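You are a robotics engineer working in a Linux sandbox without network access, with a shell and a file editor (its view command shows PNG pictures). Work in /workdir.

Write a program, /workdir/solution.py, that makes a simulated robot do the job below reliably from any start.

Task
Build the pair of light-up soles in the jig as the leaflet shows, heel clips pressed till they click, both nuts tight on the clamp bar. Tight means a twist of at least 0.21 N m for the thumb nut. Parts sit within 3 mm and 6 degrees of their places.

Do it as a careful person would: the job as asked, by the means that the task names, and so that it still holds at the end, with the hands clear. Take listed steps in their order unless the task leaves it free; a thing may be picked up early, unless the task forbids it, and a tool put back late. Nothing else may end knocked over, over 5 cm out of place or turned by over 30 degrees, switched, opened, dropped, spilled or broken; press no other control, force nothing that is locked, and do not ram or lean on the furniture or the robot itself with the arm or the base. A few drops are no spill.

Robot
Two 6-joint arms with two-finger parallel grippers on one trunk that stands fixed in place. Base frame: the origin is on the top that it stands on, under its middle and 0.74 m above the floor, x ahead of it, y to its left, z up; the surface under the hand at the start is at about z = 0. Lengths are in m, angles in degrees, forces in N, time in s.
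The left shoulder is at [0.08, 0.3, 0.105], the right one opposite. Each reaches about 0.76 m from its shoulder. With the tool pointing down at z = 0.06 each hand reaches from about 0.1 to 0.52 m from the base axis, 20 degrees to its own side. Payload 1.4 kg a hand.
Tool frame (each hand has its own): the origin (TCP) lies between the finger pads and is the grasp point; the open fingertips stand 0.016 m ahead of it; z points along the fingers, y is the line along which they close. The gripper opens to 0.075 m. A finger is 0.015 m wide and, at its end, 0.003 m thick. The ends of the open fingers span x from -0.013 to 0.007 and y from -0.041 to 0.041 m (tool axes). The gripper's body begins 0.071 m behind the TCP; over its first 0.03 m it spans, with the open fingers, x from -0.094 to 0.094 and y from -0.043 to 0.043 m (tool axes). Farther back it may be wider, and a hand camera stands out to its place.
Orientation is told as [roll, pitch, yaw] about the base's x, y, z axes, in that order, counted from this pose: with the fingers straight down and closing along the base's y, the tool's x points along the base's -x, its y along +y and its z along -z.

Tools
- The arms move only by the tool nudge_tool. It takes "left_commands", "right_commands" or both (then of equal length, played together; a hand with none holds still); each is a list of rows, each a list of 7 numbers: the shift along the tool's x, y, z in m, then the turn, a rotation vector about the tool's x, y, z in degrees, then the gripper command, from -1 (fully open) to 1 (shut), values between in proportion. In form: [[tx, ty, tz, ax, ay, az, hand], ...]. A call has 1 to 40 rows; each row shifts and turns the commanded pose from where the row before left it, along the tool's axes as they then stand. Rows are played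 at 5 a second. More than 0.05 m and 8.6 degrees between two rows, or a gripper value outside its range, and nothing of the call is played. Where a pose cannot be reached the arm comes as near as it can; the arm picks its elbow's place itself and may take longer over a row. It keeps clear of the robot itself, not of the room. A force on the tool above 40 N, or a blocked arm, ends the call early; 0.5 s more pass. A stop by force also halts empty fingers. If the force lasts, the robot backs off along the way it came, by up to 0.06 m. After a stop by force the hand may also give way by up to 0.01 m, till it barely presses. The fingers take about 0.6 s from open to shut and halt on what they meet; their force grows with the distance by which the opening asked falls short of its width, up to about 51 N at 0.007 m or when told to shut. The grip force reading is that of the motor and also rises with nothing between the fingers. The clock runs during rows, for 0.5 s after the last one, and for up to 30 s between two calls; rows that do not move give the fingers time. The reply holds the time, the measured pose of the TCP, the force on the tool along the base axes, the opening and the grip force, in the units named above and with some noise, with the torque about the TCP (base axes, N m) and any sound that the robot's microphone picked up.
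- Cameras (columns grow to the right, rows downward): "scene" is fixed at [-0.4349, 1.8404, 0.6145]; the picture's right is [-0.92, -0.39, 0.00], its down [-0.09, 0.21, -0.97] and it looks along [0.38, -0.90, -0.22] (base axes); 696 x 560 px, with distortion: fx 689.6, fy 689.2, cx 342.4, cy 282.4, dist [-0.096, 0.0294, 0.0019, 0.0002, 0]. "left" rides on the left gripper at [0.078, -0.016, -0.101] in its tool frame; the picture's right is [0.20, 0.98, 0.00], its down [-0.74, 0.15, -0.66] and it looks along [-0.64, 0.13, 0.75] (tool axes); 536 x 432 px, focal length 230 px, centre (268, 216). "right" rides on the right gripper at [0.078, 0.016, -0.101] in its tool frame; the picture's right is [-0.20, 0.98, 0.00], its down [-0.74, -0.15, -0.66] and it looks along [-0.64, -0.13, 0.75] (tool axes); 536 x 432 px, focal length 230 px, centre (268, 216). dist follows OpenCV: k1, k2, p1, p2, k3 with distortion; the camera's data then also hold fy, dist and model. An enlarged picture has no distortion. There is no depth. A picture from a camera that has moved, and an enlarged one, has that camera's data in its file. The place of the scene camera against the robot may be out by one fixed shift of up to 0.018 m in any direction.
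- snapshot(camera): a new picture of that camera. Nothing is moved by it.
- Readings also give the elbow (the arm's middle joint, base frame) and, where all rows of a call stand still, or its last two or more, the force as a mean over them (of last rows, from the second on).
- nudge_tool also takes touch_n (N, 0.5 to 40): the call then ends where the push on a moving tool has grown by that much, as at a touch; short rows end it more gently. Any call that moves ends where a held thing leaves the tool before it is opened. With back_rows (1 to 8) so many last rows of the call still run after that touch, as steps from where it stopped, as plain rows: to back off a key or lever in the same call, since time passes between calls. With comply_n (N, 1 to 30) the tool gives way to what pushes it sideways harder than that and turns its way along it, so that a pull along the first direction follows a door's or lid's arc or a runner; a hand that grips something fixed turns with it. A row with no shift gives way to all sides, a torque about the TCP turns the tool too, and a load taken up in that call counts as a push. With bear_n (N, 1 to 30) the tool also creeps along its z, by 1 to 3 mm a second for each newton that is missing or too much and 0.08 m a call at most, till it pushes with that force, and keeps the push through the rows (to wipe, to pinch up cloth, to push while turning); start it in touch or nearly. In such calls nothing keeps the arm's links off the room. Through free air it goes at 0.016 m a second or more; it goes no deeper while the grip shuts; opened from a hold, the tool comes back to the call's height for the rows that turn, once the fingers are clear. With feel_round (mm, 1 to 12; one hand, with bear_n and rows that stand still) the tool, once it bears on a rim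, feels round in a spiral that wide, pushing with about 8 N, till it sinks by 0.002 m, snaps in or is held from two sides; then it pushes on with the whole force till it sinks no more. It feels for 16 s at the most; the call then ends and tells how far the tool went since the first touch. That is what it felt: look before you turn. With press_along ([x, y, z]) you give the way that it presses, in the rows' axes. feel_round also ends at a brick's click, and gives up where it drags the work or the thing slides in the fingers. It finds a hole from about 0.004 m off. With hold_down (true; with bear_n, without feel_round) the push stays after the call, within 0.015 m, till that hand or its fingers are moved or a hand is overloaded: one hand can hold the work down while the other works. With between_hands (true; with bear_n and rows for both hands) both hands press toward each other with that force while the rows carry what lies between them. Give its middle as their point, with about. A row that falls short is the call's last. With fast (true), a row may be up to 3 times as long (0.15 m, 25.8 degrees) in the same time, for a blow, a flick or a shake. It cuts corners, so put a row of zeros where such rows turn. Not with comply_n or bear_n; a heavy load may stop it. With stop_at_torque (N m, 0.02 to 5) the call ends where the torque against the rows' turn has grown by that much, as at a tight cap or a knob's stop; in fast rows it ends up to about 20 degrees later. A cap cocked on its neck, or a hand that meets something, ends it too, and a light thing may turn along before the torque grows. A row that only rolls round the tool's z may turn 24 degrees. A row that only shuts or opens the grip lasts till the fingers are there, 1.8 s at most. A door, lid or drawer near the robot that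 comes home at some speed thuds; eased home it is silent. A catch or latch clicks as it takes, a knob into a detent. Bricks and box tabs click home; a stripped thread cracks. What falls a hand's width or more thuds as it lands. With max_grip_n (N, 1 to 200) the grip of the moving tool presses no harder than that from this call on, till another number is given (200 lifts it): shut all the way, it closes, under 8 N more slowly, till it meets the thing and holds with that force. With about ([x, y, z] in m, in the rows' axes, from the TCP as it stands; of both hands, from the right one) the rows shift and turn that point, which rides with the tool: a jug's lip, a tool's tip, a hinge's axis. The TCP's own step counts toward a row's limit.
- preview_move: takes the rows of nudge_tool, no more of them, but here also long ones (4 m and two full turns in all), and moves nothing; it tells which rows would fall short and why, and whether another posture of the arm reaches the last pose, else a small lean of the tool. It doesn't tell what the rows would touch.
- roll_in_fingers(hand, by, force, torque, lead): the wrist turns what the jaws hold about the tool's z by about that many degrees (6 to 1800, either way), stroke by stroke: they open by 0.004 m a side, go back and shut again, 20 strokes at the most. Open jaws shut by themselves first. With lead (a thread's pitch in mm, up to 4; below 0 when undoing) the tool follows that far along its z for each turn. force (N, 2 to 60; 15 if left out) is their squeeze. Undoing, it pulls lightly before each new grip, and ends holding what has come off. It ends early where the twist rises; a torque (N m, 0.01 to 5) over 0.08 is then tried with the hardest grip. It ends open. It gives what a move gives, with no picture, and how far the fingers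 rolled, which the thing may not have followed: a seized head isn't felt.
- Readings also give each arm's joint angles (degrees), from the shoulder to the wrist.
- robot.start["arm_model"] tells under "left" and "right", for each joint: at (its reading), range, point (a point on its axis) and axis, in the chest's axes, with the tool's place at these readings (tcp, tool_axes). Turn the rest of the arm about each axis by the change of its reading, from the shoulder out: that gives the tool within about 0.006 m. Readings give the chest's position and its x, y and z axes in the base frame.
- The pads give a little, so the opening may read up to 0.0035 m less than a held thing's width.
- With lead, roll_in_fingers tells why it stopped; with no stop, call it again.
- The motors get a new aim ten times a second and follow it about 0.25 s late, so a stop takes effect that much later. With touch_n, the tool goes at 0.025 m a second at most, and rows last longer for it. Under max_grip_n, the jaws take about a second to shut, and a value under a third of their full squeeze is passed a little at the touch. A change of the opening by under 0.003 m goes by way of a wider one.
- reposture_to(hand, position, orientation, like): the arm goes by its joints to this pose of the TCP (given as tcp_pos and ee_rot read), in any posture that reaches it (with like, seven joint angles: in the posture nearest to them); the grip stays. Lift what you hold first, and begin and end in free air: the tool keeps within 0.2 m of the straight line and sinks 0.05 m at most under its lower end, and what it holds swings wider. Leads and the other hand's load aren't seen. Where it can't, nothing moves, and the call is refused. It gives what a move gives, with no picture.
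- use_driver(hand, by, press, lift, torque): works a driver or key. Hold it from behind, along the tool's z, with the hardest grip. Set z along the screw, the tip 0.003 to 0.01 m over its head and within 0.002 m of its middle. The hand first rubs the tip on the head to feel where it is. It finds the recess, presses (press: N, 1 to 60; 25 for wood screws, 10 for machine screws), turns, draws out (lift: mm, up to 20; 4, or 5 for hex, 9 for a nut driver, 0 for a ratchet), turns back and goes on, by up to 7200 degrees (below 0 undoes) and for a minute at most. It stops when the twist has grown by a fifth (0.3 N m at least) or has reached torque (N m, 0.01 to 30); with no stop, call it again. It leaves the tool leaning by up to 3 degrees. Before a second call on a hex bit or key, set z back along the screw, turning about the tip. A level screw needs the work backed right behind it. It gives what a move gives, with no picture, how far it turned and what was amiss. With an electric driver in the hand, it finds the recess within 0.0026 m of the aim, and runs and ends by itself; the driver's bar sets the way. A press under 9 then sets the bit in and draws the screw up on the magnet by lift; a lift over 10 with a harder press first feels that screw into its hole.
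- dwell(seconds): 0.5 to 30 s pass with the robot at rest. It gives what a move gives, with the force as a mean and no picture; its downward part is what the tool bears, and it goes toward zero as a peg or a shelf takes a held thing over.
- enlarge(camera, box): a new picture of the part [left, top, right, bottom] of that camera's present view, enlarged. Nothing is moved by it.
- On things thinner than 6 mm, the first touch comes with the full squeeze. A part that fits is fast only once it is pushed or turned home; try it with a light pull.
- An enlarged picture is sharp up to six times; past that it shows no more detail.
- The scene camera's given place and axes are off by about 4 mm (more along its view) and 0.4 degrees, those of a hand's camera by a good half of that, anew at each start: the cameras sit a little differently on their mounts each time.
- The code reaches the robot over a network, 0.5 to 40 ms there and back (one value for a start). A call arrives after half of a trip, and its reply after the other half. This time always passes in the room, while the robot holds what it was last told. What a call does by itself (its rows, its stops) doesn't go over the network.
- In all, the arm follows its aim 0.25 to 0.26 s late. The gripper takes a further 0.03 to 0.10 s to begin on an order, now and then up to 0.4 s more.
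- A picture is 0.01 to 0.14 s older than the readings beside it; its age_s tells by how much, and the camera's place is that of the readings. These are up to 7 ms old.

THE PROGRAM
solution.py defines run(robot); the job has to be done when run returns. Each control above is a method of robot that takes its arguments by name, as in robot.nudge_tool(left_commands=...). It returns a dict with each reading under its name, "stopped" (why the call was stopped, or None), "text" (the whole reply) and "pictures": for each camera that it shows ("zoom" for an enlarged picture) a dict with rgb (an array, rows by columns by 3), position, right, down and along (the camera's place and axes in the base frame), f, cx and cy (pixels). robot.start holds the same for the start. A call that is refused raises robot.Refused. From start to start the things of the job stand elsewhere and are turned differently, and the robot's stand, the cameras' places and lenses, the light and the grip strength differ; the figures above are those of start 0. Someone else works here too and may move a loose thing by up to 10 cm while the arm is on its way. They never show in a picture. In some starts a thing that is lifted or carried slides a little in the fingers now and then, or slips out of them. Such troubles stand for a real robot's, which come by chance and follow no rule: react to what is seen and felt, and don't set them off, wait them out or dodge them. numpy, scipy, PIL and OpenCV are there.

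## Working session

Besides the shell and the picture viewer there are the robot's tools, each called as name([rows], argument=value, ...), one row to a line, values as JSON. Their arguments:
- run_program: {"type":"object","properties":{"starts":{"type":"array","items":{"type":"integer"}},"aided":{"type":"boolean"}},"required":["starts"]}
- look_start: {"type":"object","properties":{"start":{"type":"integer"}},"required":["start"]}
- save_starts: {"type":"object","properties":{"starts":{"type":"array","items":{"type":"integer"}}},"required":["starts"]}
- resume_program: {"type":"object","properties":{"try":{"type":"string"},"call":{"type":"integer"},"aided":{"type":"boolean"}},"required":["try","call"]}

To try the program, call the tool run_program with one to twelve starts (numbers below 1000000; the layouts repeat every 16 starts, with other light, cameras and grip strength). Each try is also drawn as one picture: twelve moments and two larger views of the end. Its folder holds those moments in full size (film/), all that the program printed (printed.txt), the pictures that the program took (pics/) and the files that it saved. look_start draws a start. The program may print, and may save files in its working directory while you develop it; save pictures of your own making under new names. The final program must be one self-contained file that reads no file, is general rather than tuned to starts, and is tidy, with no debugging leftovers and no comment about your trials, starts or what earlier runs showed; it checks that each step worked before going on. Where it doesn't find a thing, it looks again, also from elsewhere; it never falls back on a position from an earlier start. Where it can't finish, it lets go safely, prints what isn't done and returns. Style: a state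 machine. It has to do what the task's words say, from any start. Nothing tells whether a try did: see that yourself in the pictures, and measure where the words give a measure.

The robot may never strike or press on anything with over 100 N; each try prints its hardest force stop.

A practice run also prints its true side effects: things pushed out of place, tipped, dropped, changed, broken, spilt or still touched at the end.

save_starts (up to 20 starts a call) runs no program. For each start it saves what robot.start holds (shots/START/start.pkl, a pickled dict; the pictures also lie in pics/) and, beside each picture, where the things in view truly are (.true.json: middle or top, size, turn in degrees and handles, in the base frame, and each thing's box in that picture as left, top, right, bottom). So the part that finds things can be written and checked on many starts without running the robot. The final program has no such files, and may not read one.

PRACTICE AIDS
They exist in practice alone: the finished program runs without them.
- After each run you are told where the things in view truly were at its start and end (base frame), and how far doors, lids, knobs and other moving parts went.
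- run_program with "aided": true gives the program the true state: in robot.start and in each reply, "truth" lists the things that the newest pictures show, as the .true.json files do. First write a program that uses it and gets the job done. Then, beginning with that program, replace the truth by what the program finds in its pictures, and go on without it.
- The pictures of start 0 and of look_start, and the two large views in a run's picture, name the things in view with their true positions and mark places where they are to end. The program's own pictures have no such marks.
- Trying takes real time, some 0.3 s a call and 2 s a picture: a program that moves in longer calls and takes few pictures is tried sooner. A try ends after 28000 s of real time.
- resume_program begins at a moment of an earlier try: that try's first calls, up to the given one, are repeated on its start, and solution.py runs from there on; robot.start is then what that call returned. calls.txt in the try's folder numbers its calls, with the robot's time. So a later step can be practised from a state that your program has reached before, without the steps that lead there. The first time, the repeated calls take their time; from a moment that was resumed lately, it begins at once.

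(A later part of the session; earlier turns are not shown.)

```bash
cd /workdir; ls; wc -l src/*.py dev/*.py; cat solution.py; ls runs | tail -5
```

```text
dev
pics
runs
shots
solution.py
src
start0
tmp
   114 src/a_geom.py
   400 src/b_vision.py
   152 src/c_models.py
   179 src/d_arm.py
   254 src/e_hand.py
   139 src/f_scene.py
    86 src/g_bench.py
   163 src/h_plan.py
   269 src/i_job.py
    17 dev/an_fric.py
    81 dev/ba.py
    19 dev/ba_jig.py
    15 dev/ba_jig2.py
    14 dev/ba_parts.py
    18 dev/base.py
    51 dev/boot_jig.py
    19 dev/boot_parts.py
    27 dev/colstat.py
    73 dev/devrun.py
    71 dev/exp.py
    72 dev/explore.py
    34 dev/fing0.py
    54 dev/fing1.py
    14 dev/ins.py
    53 dev/jobrun.py
    52 dev/kin.py
    14 dev/kinfit0.py
    47 dev/kinfit1.py
     5 dev/kinfit2.py
    18 dev/layouts.py
    14 dev/leaf.py
     7 dev/ls_truth.py
    66 dev/models0.py
    17 dev/mont.py
    17 dev/rect.py
     7 dev/showlog.py
    14 dev/t_arm.py
    38 dev/t_cal0.py
    19 dev/t_cal1.py
    15 dev/t_j.py
    17 dev/t_map.py
    19 dev/t_map2.py
    36 dev/t_plan.py
    17 dev/t_sag.py
    28 dev/t_survey.py
    13 dev/t_x.py
  2868 total
import sys
sys.path.insert(0,'/workdir/dev')
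from jobrun import *
def run(robot):
    drive(robot,until=lambda j:j.step==('heel clip',1) and j.state=='insert')
012_start0
013_start0
013_start6
013_start9
014_start0
```

```bash
cd /workdir; cat src/a_geom.py src/b_vision.py src/c_models.py
```

```text
"""Builds a pair of light-up soles in the jig, in the order that the leaflet shows.

The hand cameras do the measuring: the edges of known shapes are fitted to the pictures. That
tells where a loose part lies, how it sits in the fingers and where the hand truly is over the
jig. A state machine takes each part from the bench to its place and checks every step.
"""
import copy
import functools

import cv2
import numpy as np
from scipy.interpolate import CubicSpline
from scipy.linalg import block_diag
from scipy.spatial.transform import Rotation

MM = 0.001
DEG = np.pi / 180
HANDS = ("left", "right")
UP = np.array([0.0, 0.0, 1.0])
TOOL_DOWN = np.diag([-1.0, 1.0, -1.0])


# ------------------------------------------------------------------------------------ geometry

def turn(vector):
    return cv2.Rodrigues(np.array(vector, float))[0]


def turn_vector(matrix):
    return Rotation.from_matrix(matrix[:3, :3]).as_rotvec()


def pose(rotation=None, position=(0, 0, 0)):
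    result = np.eye(4)
    if rotation is not None:
        result[:3, :3] = rotation
    result[:3, 3] = position
    return result


def flat_pose(x, y, z=0.0, yaw=0.0):
    return pose(turn([0, 0, yaw]), (x, y, z))


def inverse(frame):
    return pose(frame[:3, :3].T, -frame[:3, :3].T @ frame[:3, 3])


def apply(frame, points):
    return np.asarray(points) @ frame[:3, :3].T + frame[:3, 3]


def shifted(frame, offset):
    return pose(frame[:3, :3], frame[:3, 3] + offset)


def yaw_of(frame):
    return np.arctan2(frame[1, 0], frame[0, 0])


def tilt_of(frame):
    return np.arccos(np.clip(abs(frame[2, 2]), 0, 1))


def wrap(angle, period=2 * np.pi):
    return (angle + period / 2) % period - period / 2


def unit(vectors):
    return vectors / np.maximum(np.linalg.norm(vectors, axis=-1, keepdims=True), 1e-12)


def nearest_rotation(matrix):
    left, _, right = np.linalg.svd(np.asarray(matrix, float))
    return left @ right


def difference(start, end):
    """Shift and turn, along the common axes, that lead from one pose to another."""
    return np.r_[end[:3, 3] - start[:3, 3], turn_vector(end[:3, :3] @ start[:3, :3].T)]


def moved(frame, step):
    return pose(turn(step[3:]) @ frame[:3, :3], frame[:3, 3] + step[:3])


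def smooth_loop(points, count):
    points = np.vstack([points, points[:1]]).astype(float)
    length = np.r_[0, np.cumsum(np.linalg.norm(np.diff(points, axis=0), axis=1))]
    return CubicSpline(length, points, bc_type="periodic")(np.arange(count) * length[-1] / count)


def inset(loop, distance):
    """Moves an anticlockwise loop inward."""
    along = unit(np.roll(loop, -1, 0) - np.roll(loop, 1, 0))
    return loop + np.c_[-along[:, 1], along[:, 0]] * np.reshape(distance, (-1, 1))


def rounded_box(length, width, radius, centre=(0, 0), steps=6):
    corners = []
    for quarter, (sx, sy) in enumerate([(1, 1), (-1, 1), (-1, -1), (1, -1)]):
        angle = (quarter + np.linspace(0, 1, steps + 1)) * np.pi / 2
        middle = [sx * (length / 2 - radius), sy * (width / 2 - radius)]
        corners.append(middle + radius * np.c_[np.cos(angle), np.sin(angle)])
    return np.vstack(corners) + centre


def circle(diameter, centre=(0, 0), steps=24):
    angle = np.arange(steps) * 2 * np.pi / steps
    return diameter / 2 * np.c_[np.cos(angle), np.sin(angle)] + centre


def mirrored(loop, sign):
    return loop if sign > 0 else (loop * [1, -1])[::-1]


# -------------------------------------------------------------------------------------- shapes

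TOP, FOOT, LIGHT_PAINT, DARK_PAINT = range(4)
COLOURS = ("bench", "slate", "lilac", "white", "green", "black", "orange", "blue", "pink", "red",
           "gold", "steel")


class Solid:
    """Height maps of the top and the underside of a body, for testing lines of sight."""
    CELL = 0.5

    def __init__(self, layers):
        points = np.vstack([loop for loop, _, _ in layers])
        self.low = np.r_[points.min(0) - 1, min(layer[1] for layer in layers)]
        self.high = np.r_[points.max(0) + 1, max(layer[2] for layer in layers)]
        size = np.ceil((self.high - self.low)[:2] / self.CELL).astype(int) + 1
        self.bottom = np.full(size[::-1], 1.0, np.float32)
        self.top = np.zeros(size[::-1], np.float32)
        for loop, bottom, top in layers:
            corners = [np.round((loop - self.low[:2]) / self.CELL * 16).astype(np.int32)]
            cv2.fillPoly(self.bottom, corners, float(bottom), shift=4)
            cv2.fillPoly(self.top, corners, float(top), shift=4)
        empty = cv2.dilate((self.top <= self.bottom).astype(np.uint8), np.ones((3, 3))) > 0
        self.top = cv2.erode(self.top, np.ones((3, 3)))
        self.top[empty] = -1

    def contains(self, points):
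        cell = np.round((points[..., :2] - self.low[:2]) / self.CELL).astype(int)
        col = np.clip(cell[..., 0], 0, self.top.shape[1] - 1)
        row = np.clip(cell[..., 1], 0, self.top.shape[0] - 1)
        return (points[..., 2] > self.bottom[row, col]) & (points[..., 2] < self.top[row, col])

    def hides(self, points, eye):
        ray = eye - points
        ray[np.abs(ray) < 1e-6] = 1e-6
        first, second = (self.low - points) / ray, (self.high - points) / ray
        enter = np.maximum(np.minimum(first, second).max(1), 0.5 / np.linalg.norm(ray, axis=1))
        leave = np.minimum(np.maximum(first, second).min(1), 1)
        hit = enter < leave
        along = enter[hit, None] + (leave - enter)[hit, None] * np.linspace(0.01, 0.99, 28)
        hit[hit] = self.contains(points[hit, None] + along[..., None] * ray[hit, None]).any(1)
        return hit


class Shape:
    """A body as a camera sees it: points along its edges. It is described in millimetres.

    Each row of `edges` holds a point, the tangent, the direction into the face of known colour,
    the kind of edge, the colour and the length of edge that the point stands for.
    """

    def __init__(self, colour, outline, height, spacing=2.0):
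        self.colour, self.outline, self.spacing = colour, outline, spacing
        self.height, self.radius = height * MM, np.linalg.norm(outline, axis=1).max() * MM
        self.edges = np.zeros((0, 12))
        self.walls, self.solids, self.layers = [], [], []

    def edge(self, loop, z, kind=TOP, colour=None, closed=True):
        """Adds a level edge; its face lies to the left of the way in which it runs."""
        ends = np.vstack([loop, loop[:1]]) if closed else np.asarray(loop)
        length = np.r_[0, np.cumsum(np.linalg.norm(np.diff(ends, axis=0), axis=1))]
        count = max(3, int(round(length[-1] / self.spacing)))
        at = (np.arange(count) + 0.5) * length[-1] / count

        def point(offset):
            return np.c_[np.interp(at + offset, length, ends[:, 0]),
                         np.interp(at + offset, length, ends[:, 1])]

        tangent = np.c_[unit(point(0.3) - point(-0.3)), np.zeros(count)]
        inward = np.tile(UP, (count, 1)) if kind == FOOT else np.cross(UP, tangent)
        tags = [kind, COLOURS.index(colour or self.colour), length[-1] / count]
        rows = np.c_[point(0), np.full(count, z), tangent, inward, np.tile(tags, (count, 1))]
        self.edges = np.vstack([self.edges, rows])

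    def line(self, start, end, inward):
        """Adds a straight edge in any direction."""
        count = max(2, int(np.linalg.norm(end - start) / self.spacing))
        tags = [*unit(end - start), *inward, TOP, COLOURS.index(self.colour), self.spacing]
        self.edges = np.vstack([self.edges, [[*(start + share * (end - start)), *tags]
                                             for share in np.linspace(0.15, 0.8, count)]])

    def wall(self, loop, bottom, top, colour=None, closed=True):
        """Adds an upright wall, whose outline depends on where it is seen from."""
        self.walls.append((loop, bottom, top, COLOURS.index(colour or self.colour), closed))

    def block(self, loop, bottom, top):
        self.edge(loop, top)
        self.edge(loop, bottom, FOOT)
        self.wall(loop, bottom, top)

    def solid(self, *layers):
        """Adds matter from layers (loop, underside, top), later ones drawn over earlier ones."""
        self.layers += layers
        self.solids.append(Solid(layers))

    def edges_seen_from(self, eye):
        edges = self.edges
        outward = np.cross(edges[:, 3:6], UP)
        facing = np.sum(outward * unit(eye - edges[:, :3]), 1)
        rows = [edges[np.where(edges[:, 9] == FOOT, facing > 0.12, eye[2] > edges[:, 2])]]
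        for loop, bottom, top, colour, closed in self.walls:
            along = unit(np.roll(loop, -1, 0) - loop)
            front = np.sum(np.c_[along[:, 1], -along[:, 0]] * (eye[:2] - loop), 1) > 0
            for i in np.flatnonzero(front != np.roll(front, 1)):
                before = along[i - 1]
                convex = before[0] * along[i, 1] - before[1] * along[i, 0] > 0
                if convex and (closed or 0 < i < len(loop) - 1):
                    inward = along[i] if front[i] else -before
                    inward = unit(inward + 0.5 * np.array([-along[i, 1], along[i, 0]]))
                    count = max(2, int((top - bottom) / self.spacing))
                    heights = bottom + (top - bottom) * np.linspace(0.15, 0.85, count)
                    rows.append([[*loop[i], z, *UP, *inward, 0, FOOT, colour, self.spacing]
                                 for z in heights])
        return np.vstack(rows)


# -------------------------------------------------------------------------------------- vision

BENCH_CHROMA = np.array([-0.38, 0.08])


def ramp(values, low, high):
    return np.clip((values - low) / (high - low), 0, 1)


def chroma(rgb):
    logs = np.log(np.maximum(rgb, 0) + 6.0)
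    return logs[..., 0] - logs[..., 1], logs[..., 2] - logs[..., 1]


def bench_colour(rgb):
    """The colour of the bench top in a picture; None if too little of it shows."""
    pixels = cv2.blur(rgb, (3, 3))[::3, ::3].reshape(-1, 3).astype(np.float32)
    tints = np.stack(chroma(pixels), 1)
    centre = BENCH_CHROMA
    for radius in (0.16, 0.12, 0.09, 0.07):
        near = np.linalg.norm(tints - centre, axis=1) < radius
        if near.sum() < 400:
            return None
        centre = np.median(tints[near], 0)
    return np.median(pixels[near], 0)


def likeness(colour, rgb, bench):
    """How much pixels look like the named colour (0 to 1), given the colour of the bench."""
    cast = (np.array(chroma(bench)) - BENCH_CHROMA).tolist()
    red, blue = chroma(rgb)
    red, blue = red - cast[0], blue - cast[1]
    light = rgb[..., 1] / float(bench[1])
    grey = (ramp(red, -0.27, -0.19) * ramp(red, 0.16, 0.08)
            * ramp(blue, 0.30, 0.22) * ramp(blue, -0.25, -0.12))
    if colour == "bench":
        return (ramp(red, -0.2, -0.28) * ramp(red, -0.75, -0.6)
                * ramp(blue, -0.12, -0.03) * ramp(blue, 0.3, 0.2))
    if colour == "slate":
        return grey * ramp(light, 1.3, 1.0)
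    if colour == "white":
        return grey * ramp(light, 0.45, 0.8)
    if colour == "black":
        return ramp(light, 0.7, 0.5) * np.maximum(grey, ramp(light, 0.3, 0.2))
    if colour == "steel":
        return ramp(red, -0.3, -0.2) * ramp(red, 0.35, 0.2) * ramp(blue, -0.4, -0.2)
    if colour == "lilac":
        return ramp(blue, 0.16, 0.3) * ramp(red, -0.25, -0.1)
    if colour == "green":
        return ramp(blue, -0.08, -0.2) * ramp(red, -0.3, -0.45)
    if colour == "blue":
        return ramp(blue, 0.2, 0.32) * ramp(red, -0.25, -0.42)
    if colour == "pink":
        return (ramp(red, 0.04, 0.13) * ramp(red, 0.75, 0.6)
                * ramp(blue, -0.08, 0.02) * ramp(blue - red, 0.2, 0.1))
    if colour == "red":
        return ramp(red, 0.4, 0.6) * ramp(blue, -0.45, -0.3)
    if colour == "orange":
        return ramp(blue, -0.3, -0.5) * ramp(red, 0.33, 0.43)
    return ramp(blue, -0.25, -0.5) * ramp(red, 0.48, 0.38) * ramp(red, -0.45, -0.3)


class Picture:
    """A camera's picture; `free` marks the pixels that the gripper does not cover."""

    def __init__(self, shot, bench):
        self.rgb = shot["rgb"].astype(np.float32)
        self.focal = shot["f"]
        self.centre = np.array([shot["cx"], shot["cy"]]) - 0.5
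        self.size = np.array(self.rgb.shape[1::-1])
        self.bench = bench
        self.free = np.ones(self.rgb.shape[:2], np.uint8)
        self.masks = {}

    def mask(self, colour):
        if colour not in self.masks:
            smooth = cv2.GaussianBlur(self.rgb, (0, 0), 0.6)
            self.masks[colour] = likeness(colour, smooth, self.bench) > 0.5
        return self.masks[colour]

    def project(self, points):
        return self.focal * points[..., :2] / np.maximum(points[..., 2:], 1e-3) + self.centre

    def rays(self, pixels):
        flat = (np.asarray(pixels, float) - self.centre) / self.focal
        return np.concatenate([flat, np.ones_like(flat[..., :1])], -1)

    def shows(self, pixels, margin=2):
        inside = ((pixels > margin) & (pixels < self.size - 1 - margin)).all(-1)
        cell = np.clip(pixels.round(), 0, self.size - 1).astype(int)
        return inside & (self.free[cell[..., 1], cell[..., 0]] > 0)

    def sample(self, pixels):
        return cv2.remap(self.rgb, pixels.astype(np.float32), None, cv2.INTER_LINEAR,
                         borderMode=cv2.BORDER_REPLICATE)

    def cover(self, points, margin):
        hull = cv2.convexHull(self.project(points).round().clip(-9000, 9000).astype(np.int32))
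        cv2.fillConvexPoly(self.free, hull, 0)
        cv2.polylines(self.free, [hull], True, 0, max(1, int(2 * margin * self.focal)))

    def match_edges(self, edges, reach):
        """Looks across each edge for the step in colour that belongs to it.

        Gives the pixel that was found, the direction of the search and the strength of the find.
        """
        pixel = self.project(edges[:, :3])
        along = unit(self.project(edges[:, :3] + 1e-4 * edges[:, 3:6]) - pixel)
        across = np.c_[along[:, 1], -along[:, 0]]
        inward = self.project(edges[:, :3] + 1e-4 * edges[:, 6:9]) - pixel
        across *= -np.sign(np.sum(across * inward, 1) + 1e-12)[:, None]
        limit = np.clip(reach * self.focal / edges[:, 2], 1.6, 28)
        span = int(np.ceil(limit.max())) + 3
        offsets = np.arange(-span, span + 0.1, 0.5)
        line = pixel[:, None] + offsets[None, :, None] * across[:, None]
        rgb = sum(self.sample(line + side * along[:, None]) for side in (-1.2, 0, 1.2)) / 3
        inner, outer = rgb[:, :-6], rgb[:, 6:]
        slope = rgb[:, 4:-2] - rgb[:, 2:-4]
        steep = np.linalg.norm(slope, axis=2)
        darker = ramp((inner - outer).sum(2) / (inner.sum(2) + 30), 0.0, 0.05)
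        score = np.zeros_like(steep)
        for colour in np.unique(edges[:, 10]).astype(int):
            rows = edges[:, 10] == colour
            like = likeness(COLOURS[colour], rgb[rows], self.bench)
            top = (edges[rows, 9] == TOP)[:, None]
            score[rows] = like[:, :-6] * (1 - like[:, 6:] * (1 - darker[rows] * top))
        light, dark = edges[:, 9] == LIGHT_PAINT, edges[:, 9] == DARK_PAINT
< truncated lines 360-361 >
...2) + 30), 0.0, 0.05)[dark]
        score *= steep / (steep + 12)
        peak = (steep >= np.roll(steep, 1, 1)) & (steep > np.roll(steep, -1, 1))
        offsets = offsets[3:-3]
        score *= peak & (np.abs(offsets) <= limit[:, None])
        score[:, [0, -1]] = 0
        best = np.argmax(score * np.exp(-0.7 * (offsets / limit[:, None]) ** 2), 1)
        best = best.clip(1, len(offsets) - 2)
        rows = np.arange(len(edges))
        before, at, after = (steep[rows, best + k] for k in (-1, 0, 1))
        fine = np.clip(0.25 * (before - after) / np.minimum(before - 2 * at + after, -1e-6),
                       -0.25, 0.25)
        found = pixel + (offsets[best] + fine)[:, None] * across
        return found, across, score[rows, best] * self.shows(found)


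def visible_edges(bodies, others):
    """The edge points of bodies (shape, pose in the camera) that nothing hides, in the camera."""
    rows = []
    for shape, frame in bodies:
        edges = shape.edges_seen_from(inverse(frame)[:3, 3] / MM)
        edges[:, :3] = apply(frame, edges[:, :3] * MM)
        edges[:, 3:6] = edges[:, 3:6] @ frame[:3, :3].T
        edges[:, 6:9] = edges[:, 6:9] @ frame[:3, :3].T
        rows.append(edges)
    edges = np.vstack(rows)
    edges = edges[(edges[:, 2] > 0.02) & (np.abs(edges[:, :2]).max(1) < 1.3 * edges[:, 2])]
    for shape, frame in list(bodies) + list(others):
        back = inverse(frame)
        for solid in shape.solids:
            edges = edges[~solid.hides(apply(back, edges[:, :3]) / MM, back[:3, 3] / MM)]
    return edges


class Fit:
    """The outcome of `fit_edges`.

    `change` moves the bodies, in the camera's frame, to where they are seen; `step` is the same
    as shift and turn in the pivot's frame and `spread` its covariance. `seen` is the length of
    edge in view (mm) and `support` the part of it that was found where it belongs.
    """

    def __init__(self, pivot, step, spread, seen, support):
        self.change = pivot @ moved(np.eye(4), step) @ inverse(pivot)
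        self.step, self.spread, self.seen, self.support = step, spread, seen, support


def fit_edges(pictures, bodies, pivot, doubt, reach, others=(), start=None):
    """Moves bodies, as one, till their edges lie on those in pictures taken from one place.

    `doubt` holds the six standard deviations of their pose in the frame `pivot`, `reach` is how
    far off their edges may be at first, and `others` are bodies that may hide them.
    """
    prior = np.diag(1 / np.square(doubt))
    step = np.zeros(6) if start is None else np.array(start, float)
    to_pivot, weight, seen, support = inverse(pivot), prior, 0.0, 0.0
    pictures = sorted(pictures, key=lambda picture: -picture.focal)
    reaches = [reach]
    while reaches[-1] > 1.2 * MM:
        reaches.append(reaches[-1] * 0.62)
    for reach in reaches + [1.0 * MM]:
        change = pivot @ moved(np.eye(4), step) @ to_pivot
        edges = visible_edges([(shape, change @ frame) for shape, frame in bodies], others)
        matches, seen = [], 0.0
        for picture in pictures:
            mine = picture.shows(picture.project(edges[:, :3]), 4)
            if mine.any():
                found, across, strength = picture.match_edges(edges[mine], reach)
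                matches.append(np.c_[
                    apply(to_pivot @ inverse(change), edges[mine, :3]), picture.rays(found)[:, :2],
                    across, strength, edges[mine, 11], np.full(mine.sum(), picture.focal)])
            edges = edges[~mine]
        if not matches:
            return Fit(pivot, step, np.linalg.inv(prior), 0.0, 0.0)
        matches = np.vstack(matches)
        local, ray, across = matches[:, :3], matches[:, 3:5], matches[:, 5:7]
        strength, length, focal = matches[:, 7:].T
        for _ in range(4):
            turned = local @ turn(step[3:]).T
            point = apply(pivot, turned + step[:3])
            flat = point[:, :2] / point[:, 2:]
            miss = np.sum((ray - flat) * across, 1) * point[:, 2]
            normal = np.c_[across, -np.sum(across * flat, 1)] @ pivot[:3, :3]
            slopes = np.c_[normal, np.cross(turned, normal)]
            noise = np.hypot(0.2 * MM, 0.3 * point[:, 2] / focal)
            scale = np.maximum(1.5 * noise, 0.4 * reach)
            trust = ramp(strength, 0.08, 0.5) / (1 + (miss / scale) ** 2) ** 2
            weights = trust * length / 8 / np.maximum(noise, 0.25 * reach) ** 2
            weight = prior + slopes.T @ (slopes * weights[:, None])
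            step = step + np.linalg.solve(weight, slopes.T @ (weights * miss) - prior @ step)
        seen = length.sum()
        support = length[(strength > 0.15) & (np.abs(miss) < 2.5 * noise)].sum() / seen
    return Fit(pivot, step, np.linalg.inv(weight), seen, support)


def blobs(picture, colour, smallest=12):
    """The patches of a colour: for each its pixels and the share of bench around it."""
    mask = (picture.mask(colour) & picture.free).astype(np.uint8)
    if colour in ("black", "white", "slate"):
        mask = cv2.morphologyEx(mask, cv2.MORPH_OPEN, np.ones((3, 3)))
    count, labels, stats, _ = cv2.connectedComponentsWithStats(
        cv2.morphologyEx(mask, cv2.MORPH_CLOSE, np.ones((3, 3))))
    for label, (left, top, width, height, area) in enumerate(stats[1:], 1):
        if area >= smallest:
            corner = np.maximum([left - 6, top - 6], 0)
            box = np.s_[corner[1]:top + height + 6, corner[0]:left + width + 6]
            pixels = np.argwhere(labels[box] == label)[:, ::-1].astype(np.int32)
            hull = cv2.fillConvexPoly(np.zeros_like(mask[box]), cv2.convexHull(pixels), 1)
            ring = cv2.dilate(hull, np.ones((11, 11))) > cv2.dilate(hull, np.ones((5, 5)))
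            ring &= picture.free[box] > 0
            yield pixels + corner, picture.mask("bench")[box][ring].mean() if ring.any() else 0.0


def on_plane(picture, camera, pixels, height):
    """Where the lines of sight through pixels meet a level plane."""
    rays = picture.rays(pixels) @ camera[:3, :3].T
    return camera[:3, 3] + rays * ((height - camera[2, 3]) / np.minimum(rays[..., 2:], -1e-3))


def plan_view(picture, camera, centre, height, cells, cell):
    """A level plane as seen from above: its colours, which cells show, and where they are."""
    steps = (np.arange(2 * cells + 1) - cells) * cell
    grid = np.stack([*np.meshgrid(centre[0] + steps, centre[1] + steps),
                     np.full((len(steps), len(steps)), height)], -1)
    points = apply(inverse(camera), grid)
    pixels = picture.project(points).clip(-9000, 9000)
    return picture.sample(pixels), picture.shows(pixels, 0) & (points[..., 2] > 0.01), grid


def match_outline(picture, camera, shape, centre, base, leeway, yaws):
    """Slides and turns a shape's silhouette over the picture near a point of a level plane.

    Gives for each yaw the best match as (score up to 1, pose).
    """
    cell = np.clip(shape.radius / 30, 1 * MM, 4 * MM)
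    top = base + shape.height
    sweep = (camera[:2, 3] - centre[:2]) * shape.height / (camera[2, 3] - base)
    half = int((shape.radius + np.linalg.norm(sweep)) / cell) + 5
    rgb, shown, grid = plan_view(picture, camera, centre, top, half + int(leeway / cell), cell)
    like = (likeness(shape.colour, rgb, picture.bench) * shown).astype(np.float32)
    inside = (like - likeness("bench", rgb, picture.bench) * shown).astype(np.float32)
    results = []
    for yaw in yaws:
        outline = shape.outline * MM @ turn([0, 0, yaw])[:2, :2].T
        template = np.zeros((2 * half + 1, 2 * half + 1), np.uint8)
        for share in np.linspace(0, 1, 9):
            corners = ((outline + share * sweep) / cell + half) * 16
            cv2.fillPoly(template, [corners.round().astype(np.int32)], 1, shift=4)
        ring = cv2.dilate(template, np.ones((9, 9))) - template
        scores = (cv2.matchTemplate(inside, template.astype(np.float32), cv2.TM_CCORR)
                  - cv2.matchTemplate(like, ring.astype(np.float32), cv2.TM_CCORR))
        _, score, _, (col, row) = cv2.minMaxLoc(scores / template.sum())
        results.append((score, flat_pose(*grid[row + half, col + half, :2], base, yaw)))
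    return results


# --------------------------------------------------------------------------- the parts and the jig
# Each shape has its origin under its middle and its x toward the toe; sizes are in millimetres.

SOLE = smooth_loop([
    (-84.0, 0.0), (-83.2, -9.4), (-80.3, -18.3), (-73.7, -24.6), (-65.2, -28.4), (-55.9, -29.5),
    (-46.5, -29.5), (-37.1, -28.8), (-27.7, -28.3), (-18.2, -28.1), (-8.9, -29.0), (0.3, -30.4),
    (9.5, -32.3), (18.7, -34.3), (28.1, -35.7), (37.5, -36.5), (47.0, -36.1), (56.4, -34.7),
    (65.6, -31.6), (73.8, -26.4), (80.1, -18.9), (83.4, -9.6), (83.9, 0.0), (82.1, 9.2),
    (78.2, 17.6), (72.1, 24.6), (64.5, 29.7), (56.0, 33.0), (46.9, 35.3), (37.5, 36.4),
    (28.0, 36.3), (18.5, 35.3), (9.2, 33.7), (0.0, 32.3), (-9.1, 31.1), (-18.2, 30.1),
    (-27.6, 29.5), (-37.1, 29.3), (-46.5, 29.5), (-55.9, 29.4), (-65.1, 28.0), (-73.4, 24.2),
    (-79.7, 18.0), (-83.0, 9.4)], 176)
LETTERS = {
    1: [[(50, 37), (-50, 37), (-50, -37), (-34, -37), (-34, 16), (50, 16)]],
    -1: [[(50, 46), (-50, 46), (-50, 25), (-12, 25), (-12, 1), (-50, -23), (-50, -46), (-8, -19),
          (-3, -30), (7, -39), (21, -42), (37, -36), (46, -23), (50, -5)],
         [(34, 25), (34, -5), (29, -17), (20, -21), (9, -17), (4, -5), (4, 25)]]}
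SLOT = 54.5
PLATE_TOP, POST_TOP, STUD_TOP = 12.0, 40.5, 65.0
STUD = np.array([35.0, 122.0])
MIDSOLE_TOP = 20.0
POCKETS = {"light module": (-54.8, 32, 28, 3.1), "arch shank": (-12.9, 36, 18, 4.0),
           "gel pad": (40.0, 34, 44, 14.1)}


def add_letter(shape, side, centre, size, z, kind):
    for loop in LETTERS[side]:
        shape.edge(np.array(loop) * size / 100 + centre, z, kind)


def jig_shape():
    plate = rounded_box(209, 289, 0.5, steps=2)
    jig = Shape("slate", plate, PLATE_TOP, spacing=3.0)
    jig.edge(plate, PLATE_TOP - 0.6)
    jig.edge(plate, 0, FOOT)
    jig.solid((plate, 0, PLATE_TOP - 0.6))
    for side, middle, size in ((1, (0.15, 53.55), 32.9), (-1, (0.0, -54.65), 28.2)):
        jig.edge(mirrored(SOLE + [0, SLOT], side), PLATE_TOP + 0.2, LIGHT_PAINT)
        add_letter(jig, side, middle, size, PLATE_TOP + 0.2, LIGHT_PAINT)
        for end in (92, -92):
            jig.edge(circle(8.1, (end, side * 132)), PLATE_TOP + 1.1, LIGHT_PAINT)
        stud = STUD * [1, side]
        jig.edge(circle(22.2, stud), POST_TOP - 0.3, LIGHT_PAINT)
        jig.solid((circle(22, stud), PLATE_TOP, POST_TOP - 0.3))
        jig.solid((circle(8, stud), POST_TOP, STUD_TOP))
    return jig


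def outsole_shape(side):
    outline = mirrored(inset(SOLE, 0.15), side)
    hollow = inset(outline, 2.6)
    outsole = Shape("lilac", outline, 11)
    outsole.edge(outline, 11)
    outsole.edge(outline, 0, FOOT)
    outsole.edge(hollow[::-1], 11)
    outsole.solid((outline, 0, 11), (hollow, 0, 3.2))
    middle, size = ((36.9, -1.05), 21.6) if side > 0 else ((36.85, -0.2), 20.8)
    add_letter(outsole, side, middle, size, 3.35, LIGHT_PAINT)
    return outsole


def midsole_shape(side):
    outline, top = inset(SOLE, 0.12), MIDSOLE_TOP
    front, back = np.arange(45, 132), np.r_[132:176, 0:45]
    rim = inset(outline, 3.05)[front][::-1]
    midsole = Shape("white", mirrored(outline, side), top)
    midsole.edge(mirrored(outline[back], side), top, closed=False)
    midsole.edge(mirrored(outline[front], side), top + 2.9, closed=False)
    midsole.edge(mirrored(rim, side), top + 2.9, closed=False)
    midsole.edge(mirrored(outline, side), 8, FOOT)
    layers = [(outline, 8, top), (inset(outline, 4), 0, top),
              (np.vstack([outline[front], rim]), 8, top + 2.9)]
    for x, length, width, radius in POCKETS.values():
        pocket = rounded_box(length + 1, width + 1, radius + 0.55, (x, -0.5))
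        midsole.edge(mirrored(pocket, side)[::-1], top)
        layers.append((pocket, 0, top - 12))
    midsole.solid(*[(mirrored(loop, side), low, high) for loop, low, high in layers])
    middle, size = ((14.5, -0.67), 10.4) if side > 0 else ((14.55, 0.17), 10.05)
    add_letter(midsole, side, middle, size, top, DARK_PAINT)
    return midsole


def block_shape(colour, outline, height, spacing=1.5):
    block = Shape(colour, outline, height, spacing)
    block.block(outline, 0, height)
    block.solid((outline, 0, height))
    return block


def insole_shape(side):
    insole = block_shape("pink", mirrored(inset(SOLE, 4.4), side), 4.2, 2.0)
    add_letter(insole, side, (-53.8, 6.65), 12, 4.2, DARK_PAINT)
    return insole


def insert_shape(name, colour):
    return block_shape(colour, rounded_box(*POCKETS[name][1:]), 11.5)


def clip_shape():
    half = inset(SOLE, -3.5)[:25] + [67, 0]
    arc = np.vstack([(half[1:] * [1, -1])[::-1], half])
    along = unit(np.gradient(arc, axis=0))
    inward = np.c_[-along[:, 1], along[:, 0]]
    wall, ledge = np.vstack([arc, (arc + 2.75 * inward)[::-1]]), (arc + 5.95 * inward)[::-1]
    clip = Shape("blue", np.vstack([arc, (arc + 4 * inward)[::-1]]), 18.8, spacing=1.5)
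    clip.edge(wall, 18.8)
    clip.edge(arc, 0, FOOT, closed=False)
    clip.wall(wall, 0, 18.8)
    clip.edge(ledge, 6.9, closed=False)
    clip.edge(ledge, 4.6, FOOT, closed=False)
    clip.solid((np.vstack([arc, ledge]), 4.6, 6.9), (wall, 0, 18.8))
    return clip


def bar_shape():
    bar = block_shape("red", rounded_box(276, 27.9, 0.5, steps=2), 11.6, 2.5)
    for end in (1, -1):
        bar.edge(circle(9.3, (end * STUD[1], 0))[::-1], 11.6)
    return bar


def nut_shape():
    rim = circle(28.3, steps=36)
    nut = Shape("gold", rim, 16, spacing=1.5)
    nut.block(rim, 5.3, 16)
    nut.edge(circle(8.3)[::-1], 16)
    nut.solid((rim, 5.3, 16), (circle(16), 0, 16))
    return nut


def fingers_shape():
    """The outlines that a hand's camera sees of its fingers, wide open, in the grip frame."""
    outer = [(-5.73, 24.43, 67.9), (-5.57, 7.58, 27.17), (-5.47, 2.82, 0.04)]
    inner = [(-5.29, 0.17, -0.25), (5.63, 0.09, 0.08), (18.48, 0.12, 14.33), (45.6, 1.95, 44.45)]
    fingers = Shape("slate", circle(80), 70)
    for side in (1, -1):
        corners = (np.array(outer + inner) + [0, 37.5, 0]) * [1, side, 1]
        for i, (start, end) in enumerate(zip(corners, corners[1:])):
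            inward = (0, 0, 1) if i == 2 else (0, -side if i < 2 else side, 0)
            fingers.line(start, end, inward)
    return fingers


SHAPES = {("jig", 0): jig_shape(), ("heel clip", 0): clip_shape(), ("clamp bar", 0): bar_shape(),
          ("thumb nut", 0): nut_shape(), ("fingers", 0): fingers_shape()}
SHAPES.update({(name, 0): insert_shape(name, colour)
               for name, colour in zip(POCKETS, ("green", "black", "orange"))})
SHAPES.update({(name, side): build(side) for side in (1, -1) for name, build in
               (("outsole", outsole_shape), ("midsole", midsole_shape), ("insole", insole_shape))})
```

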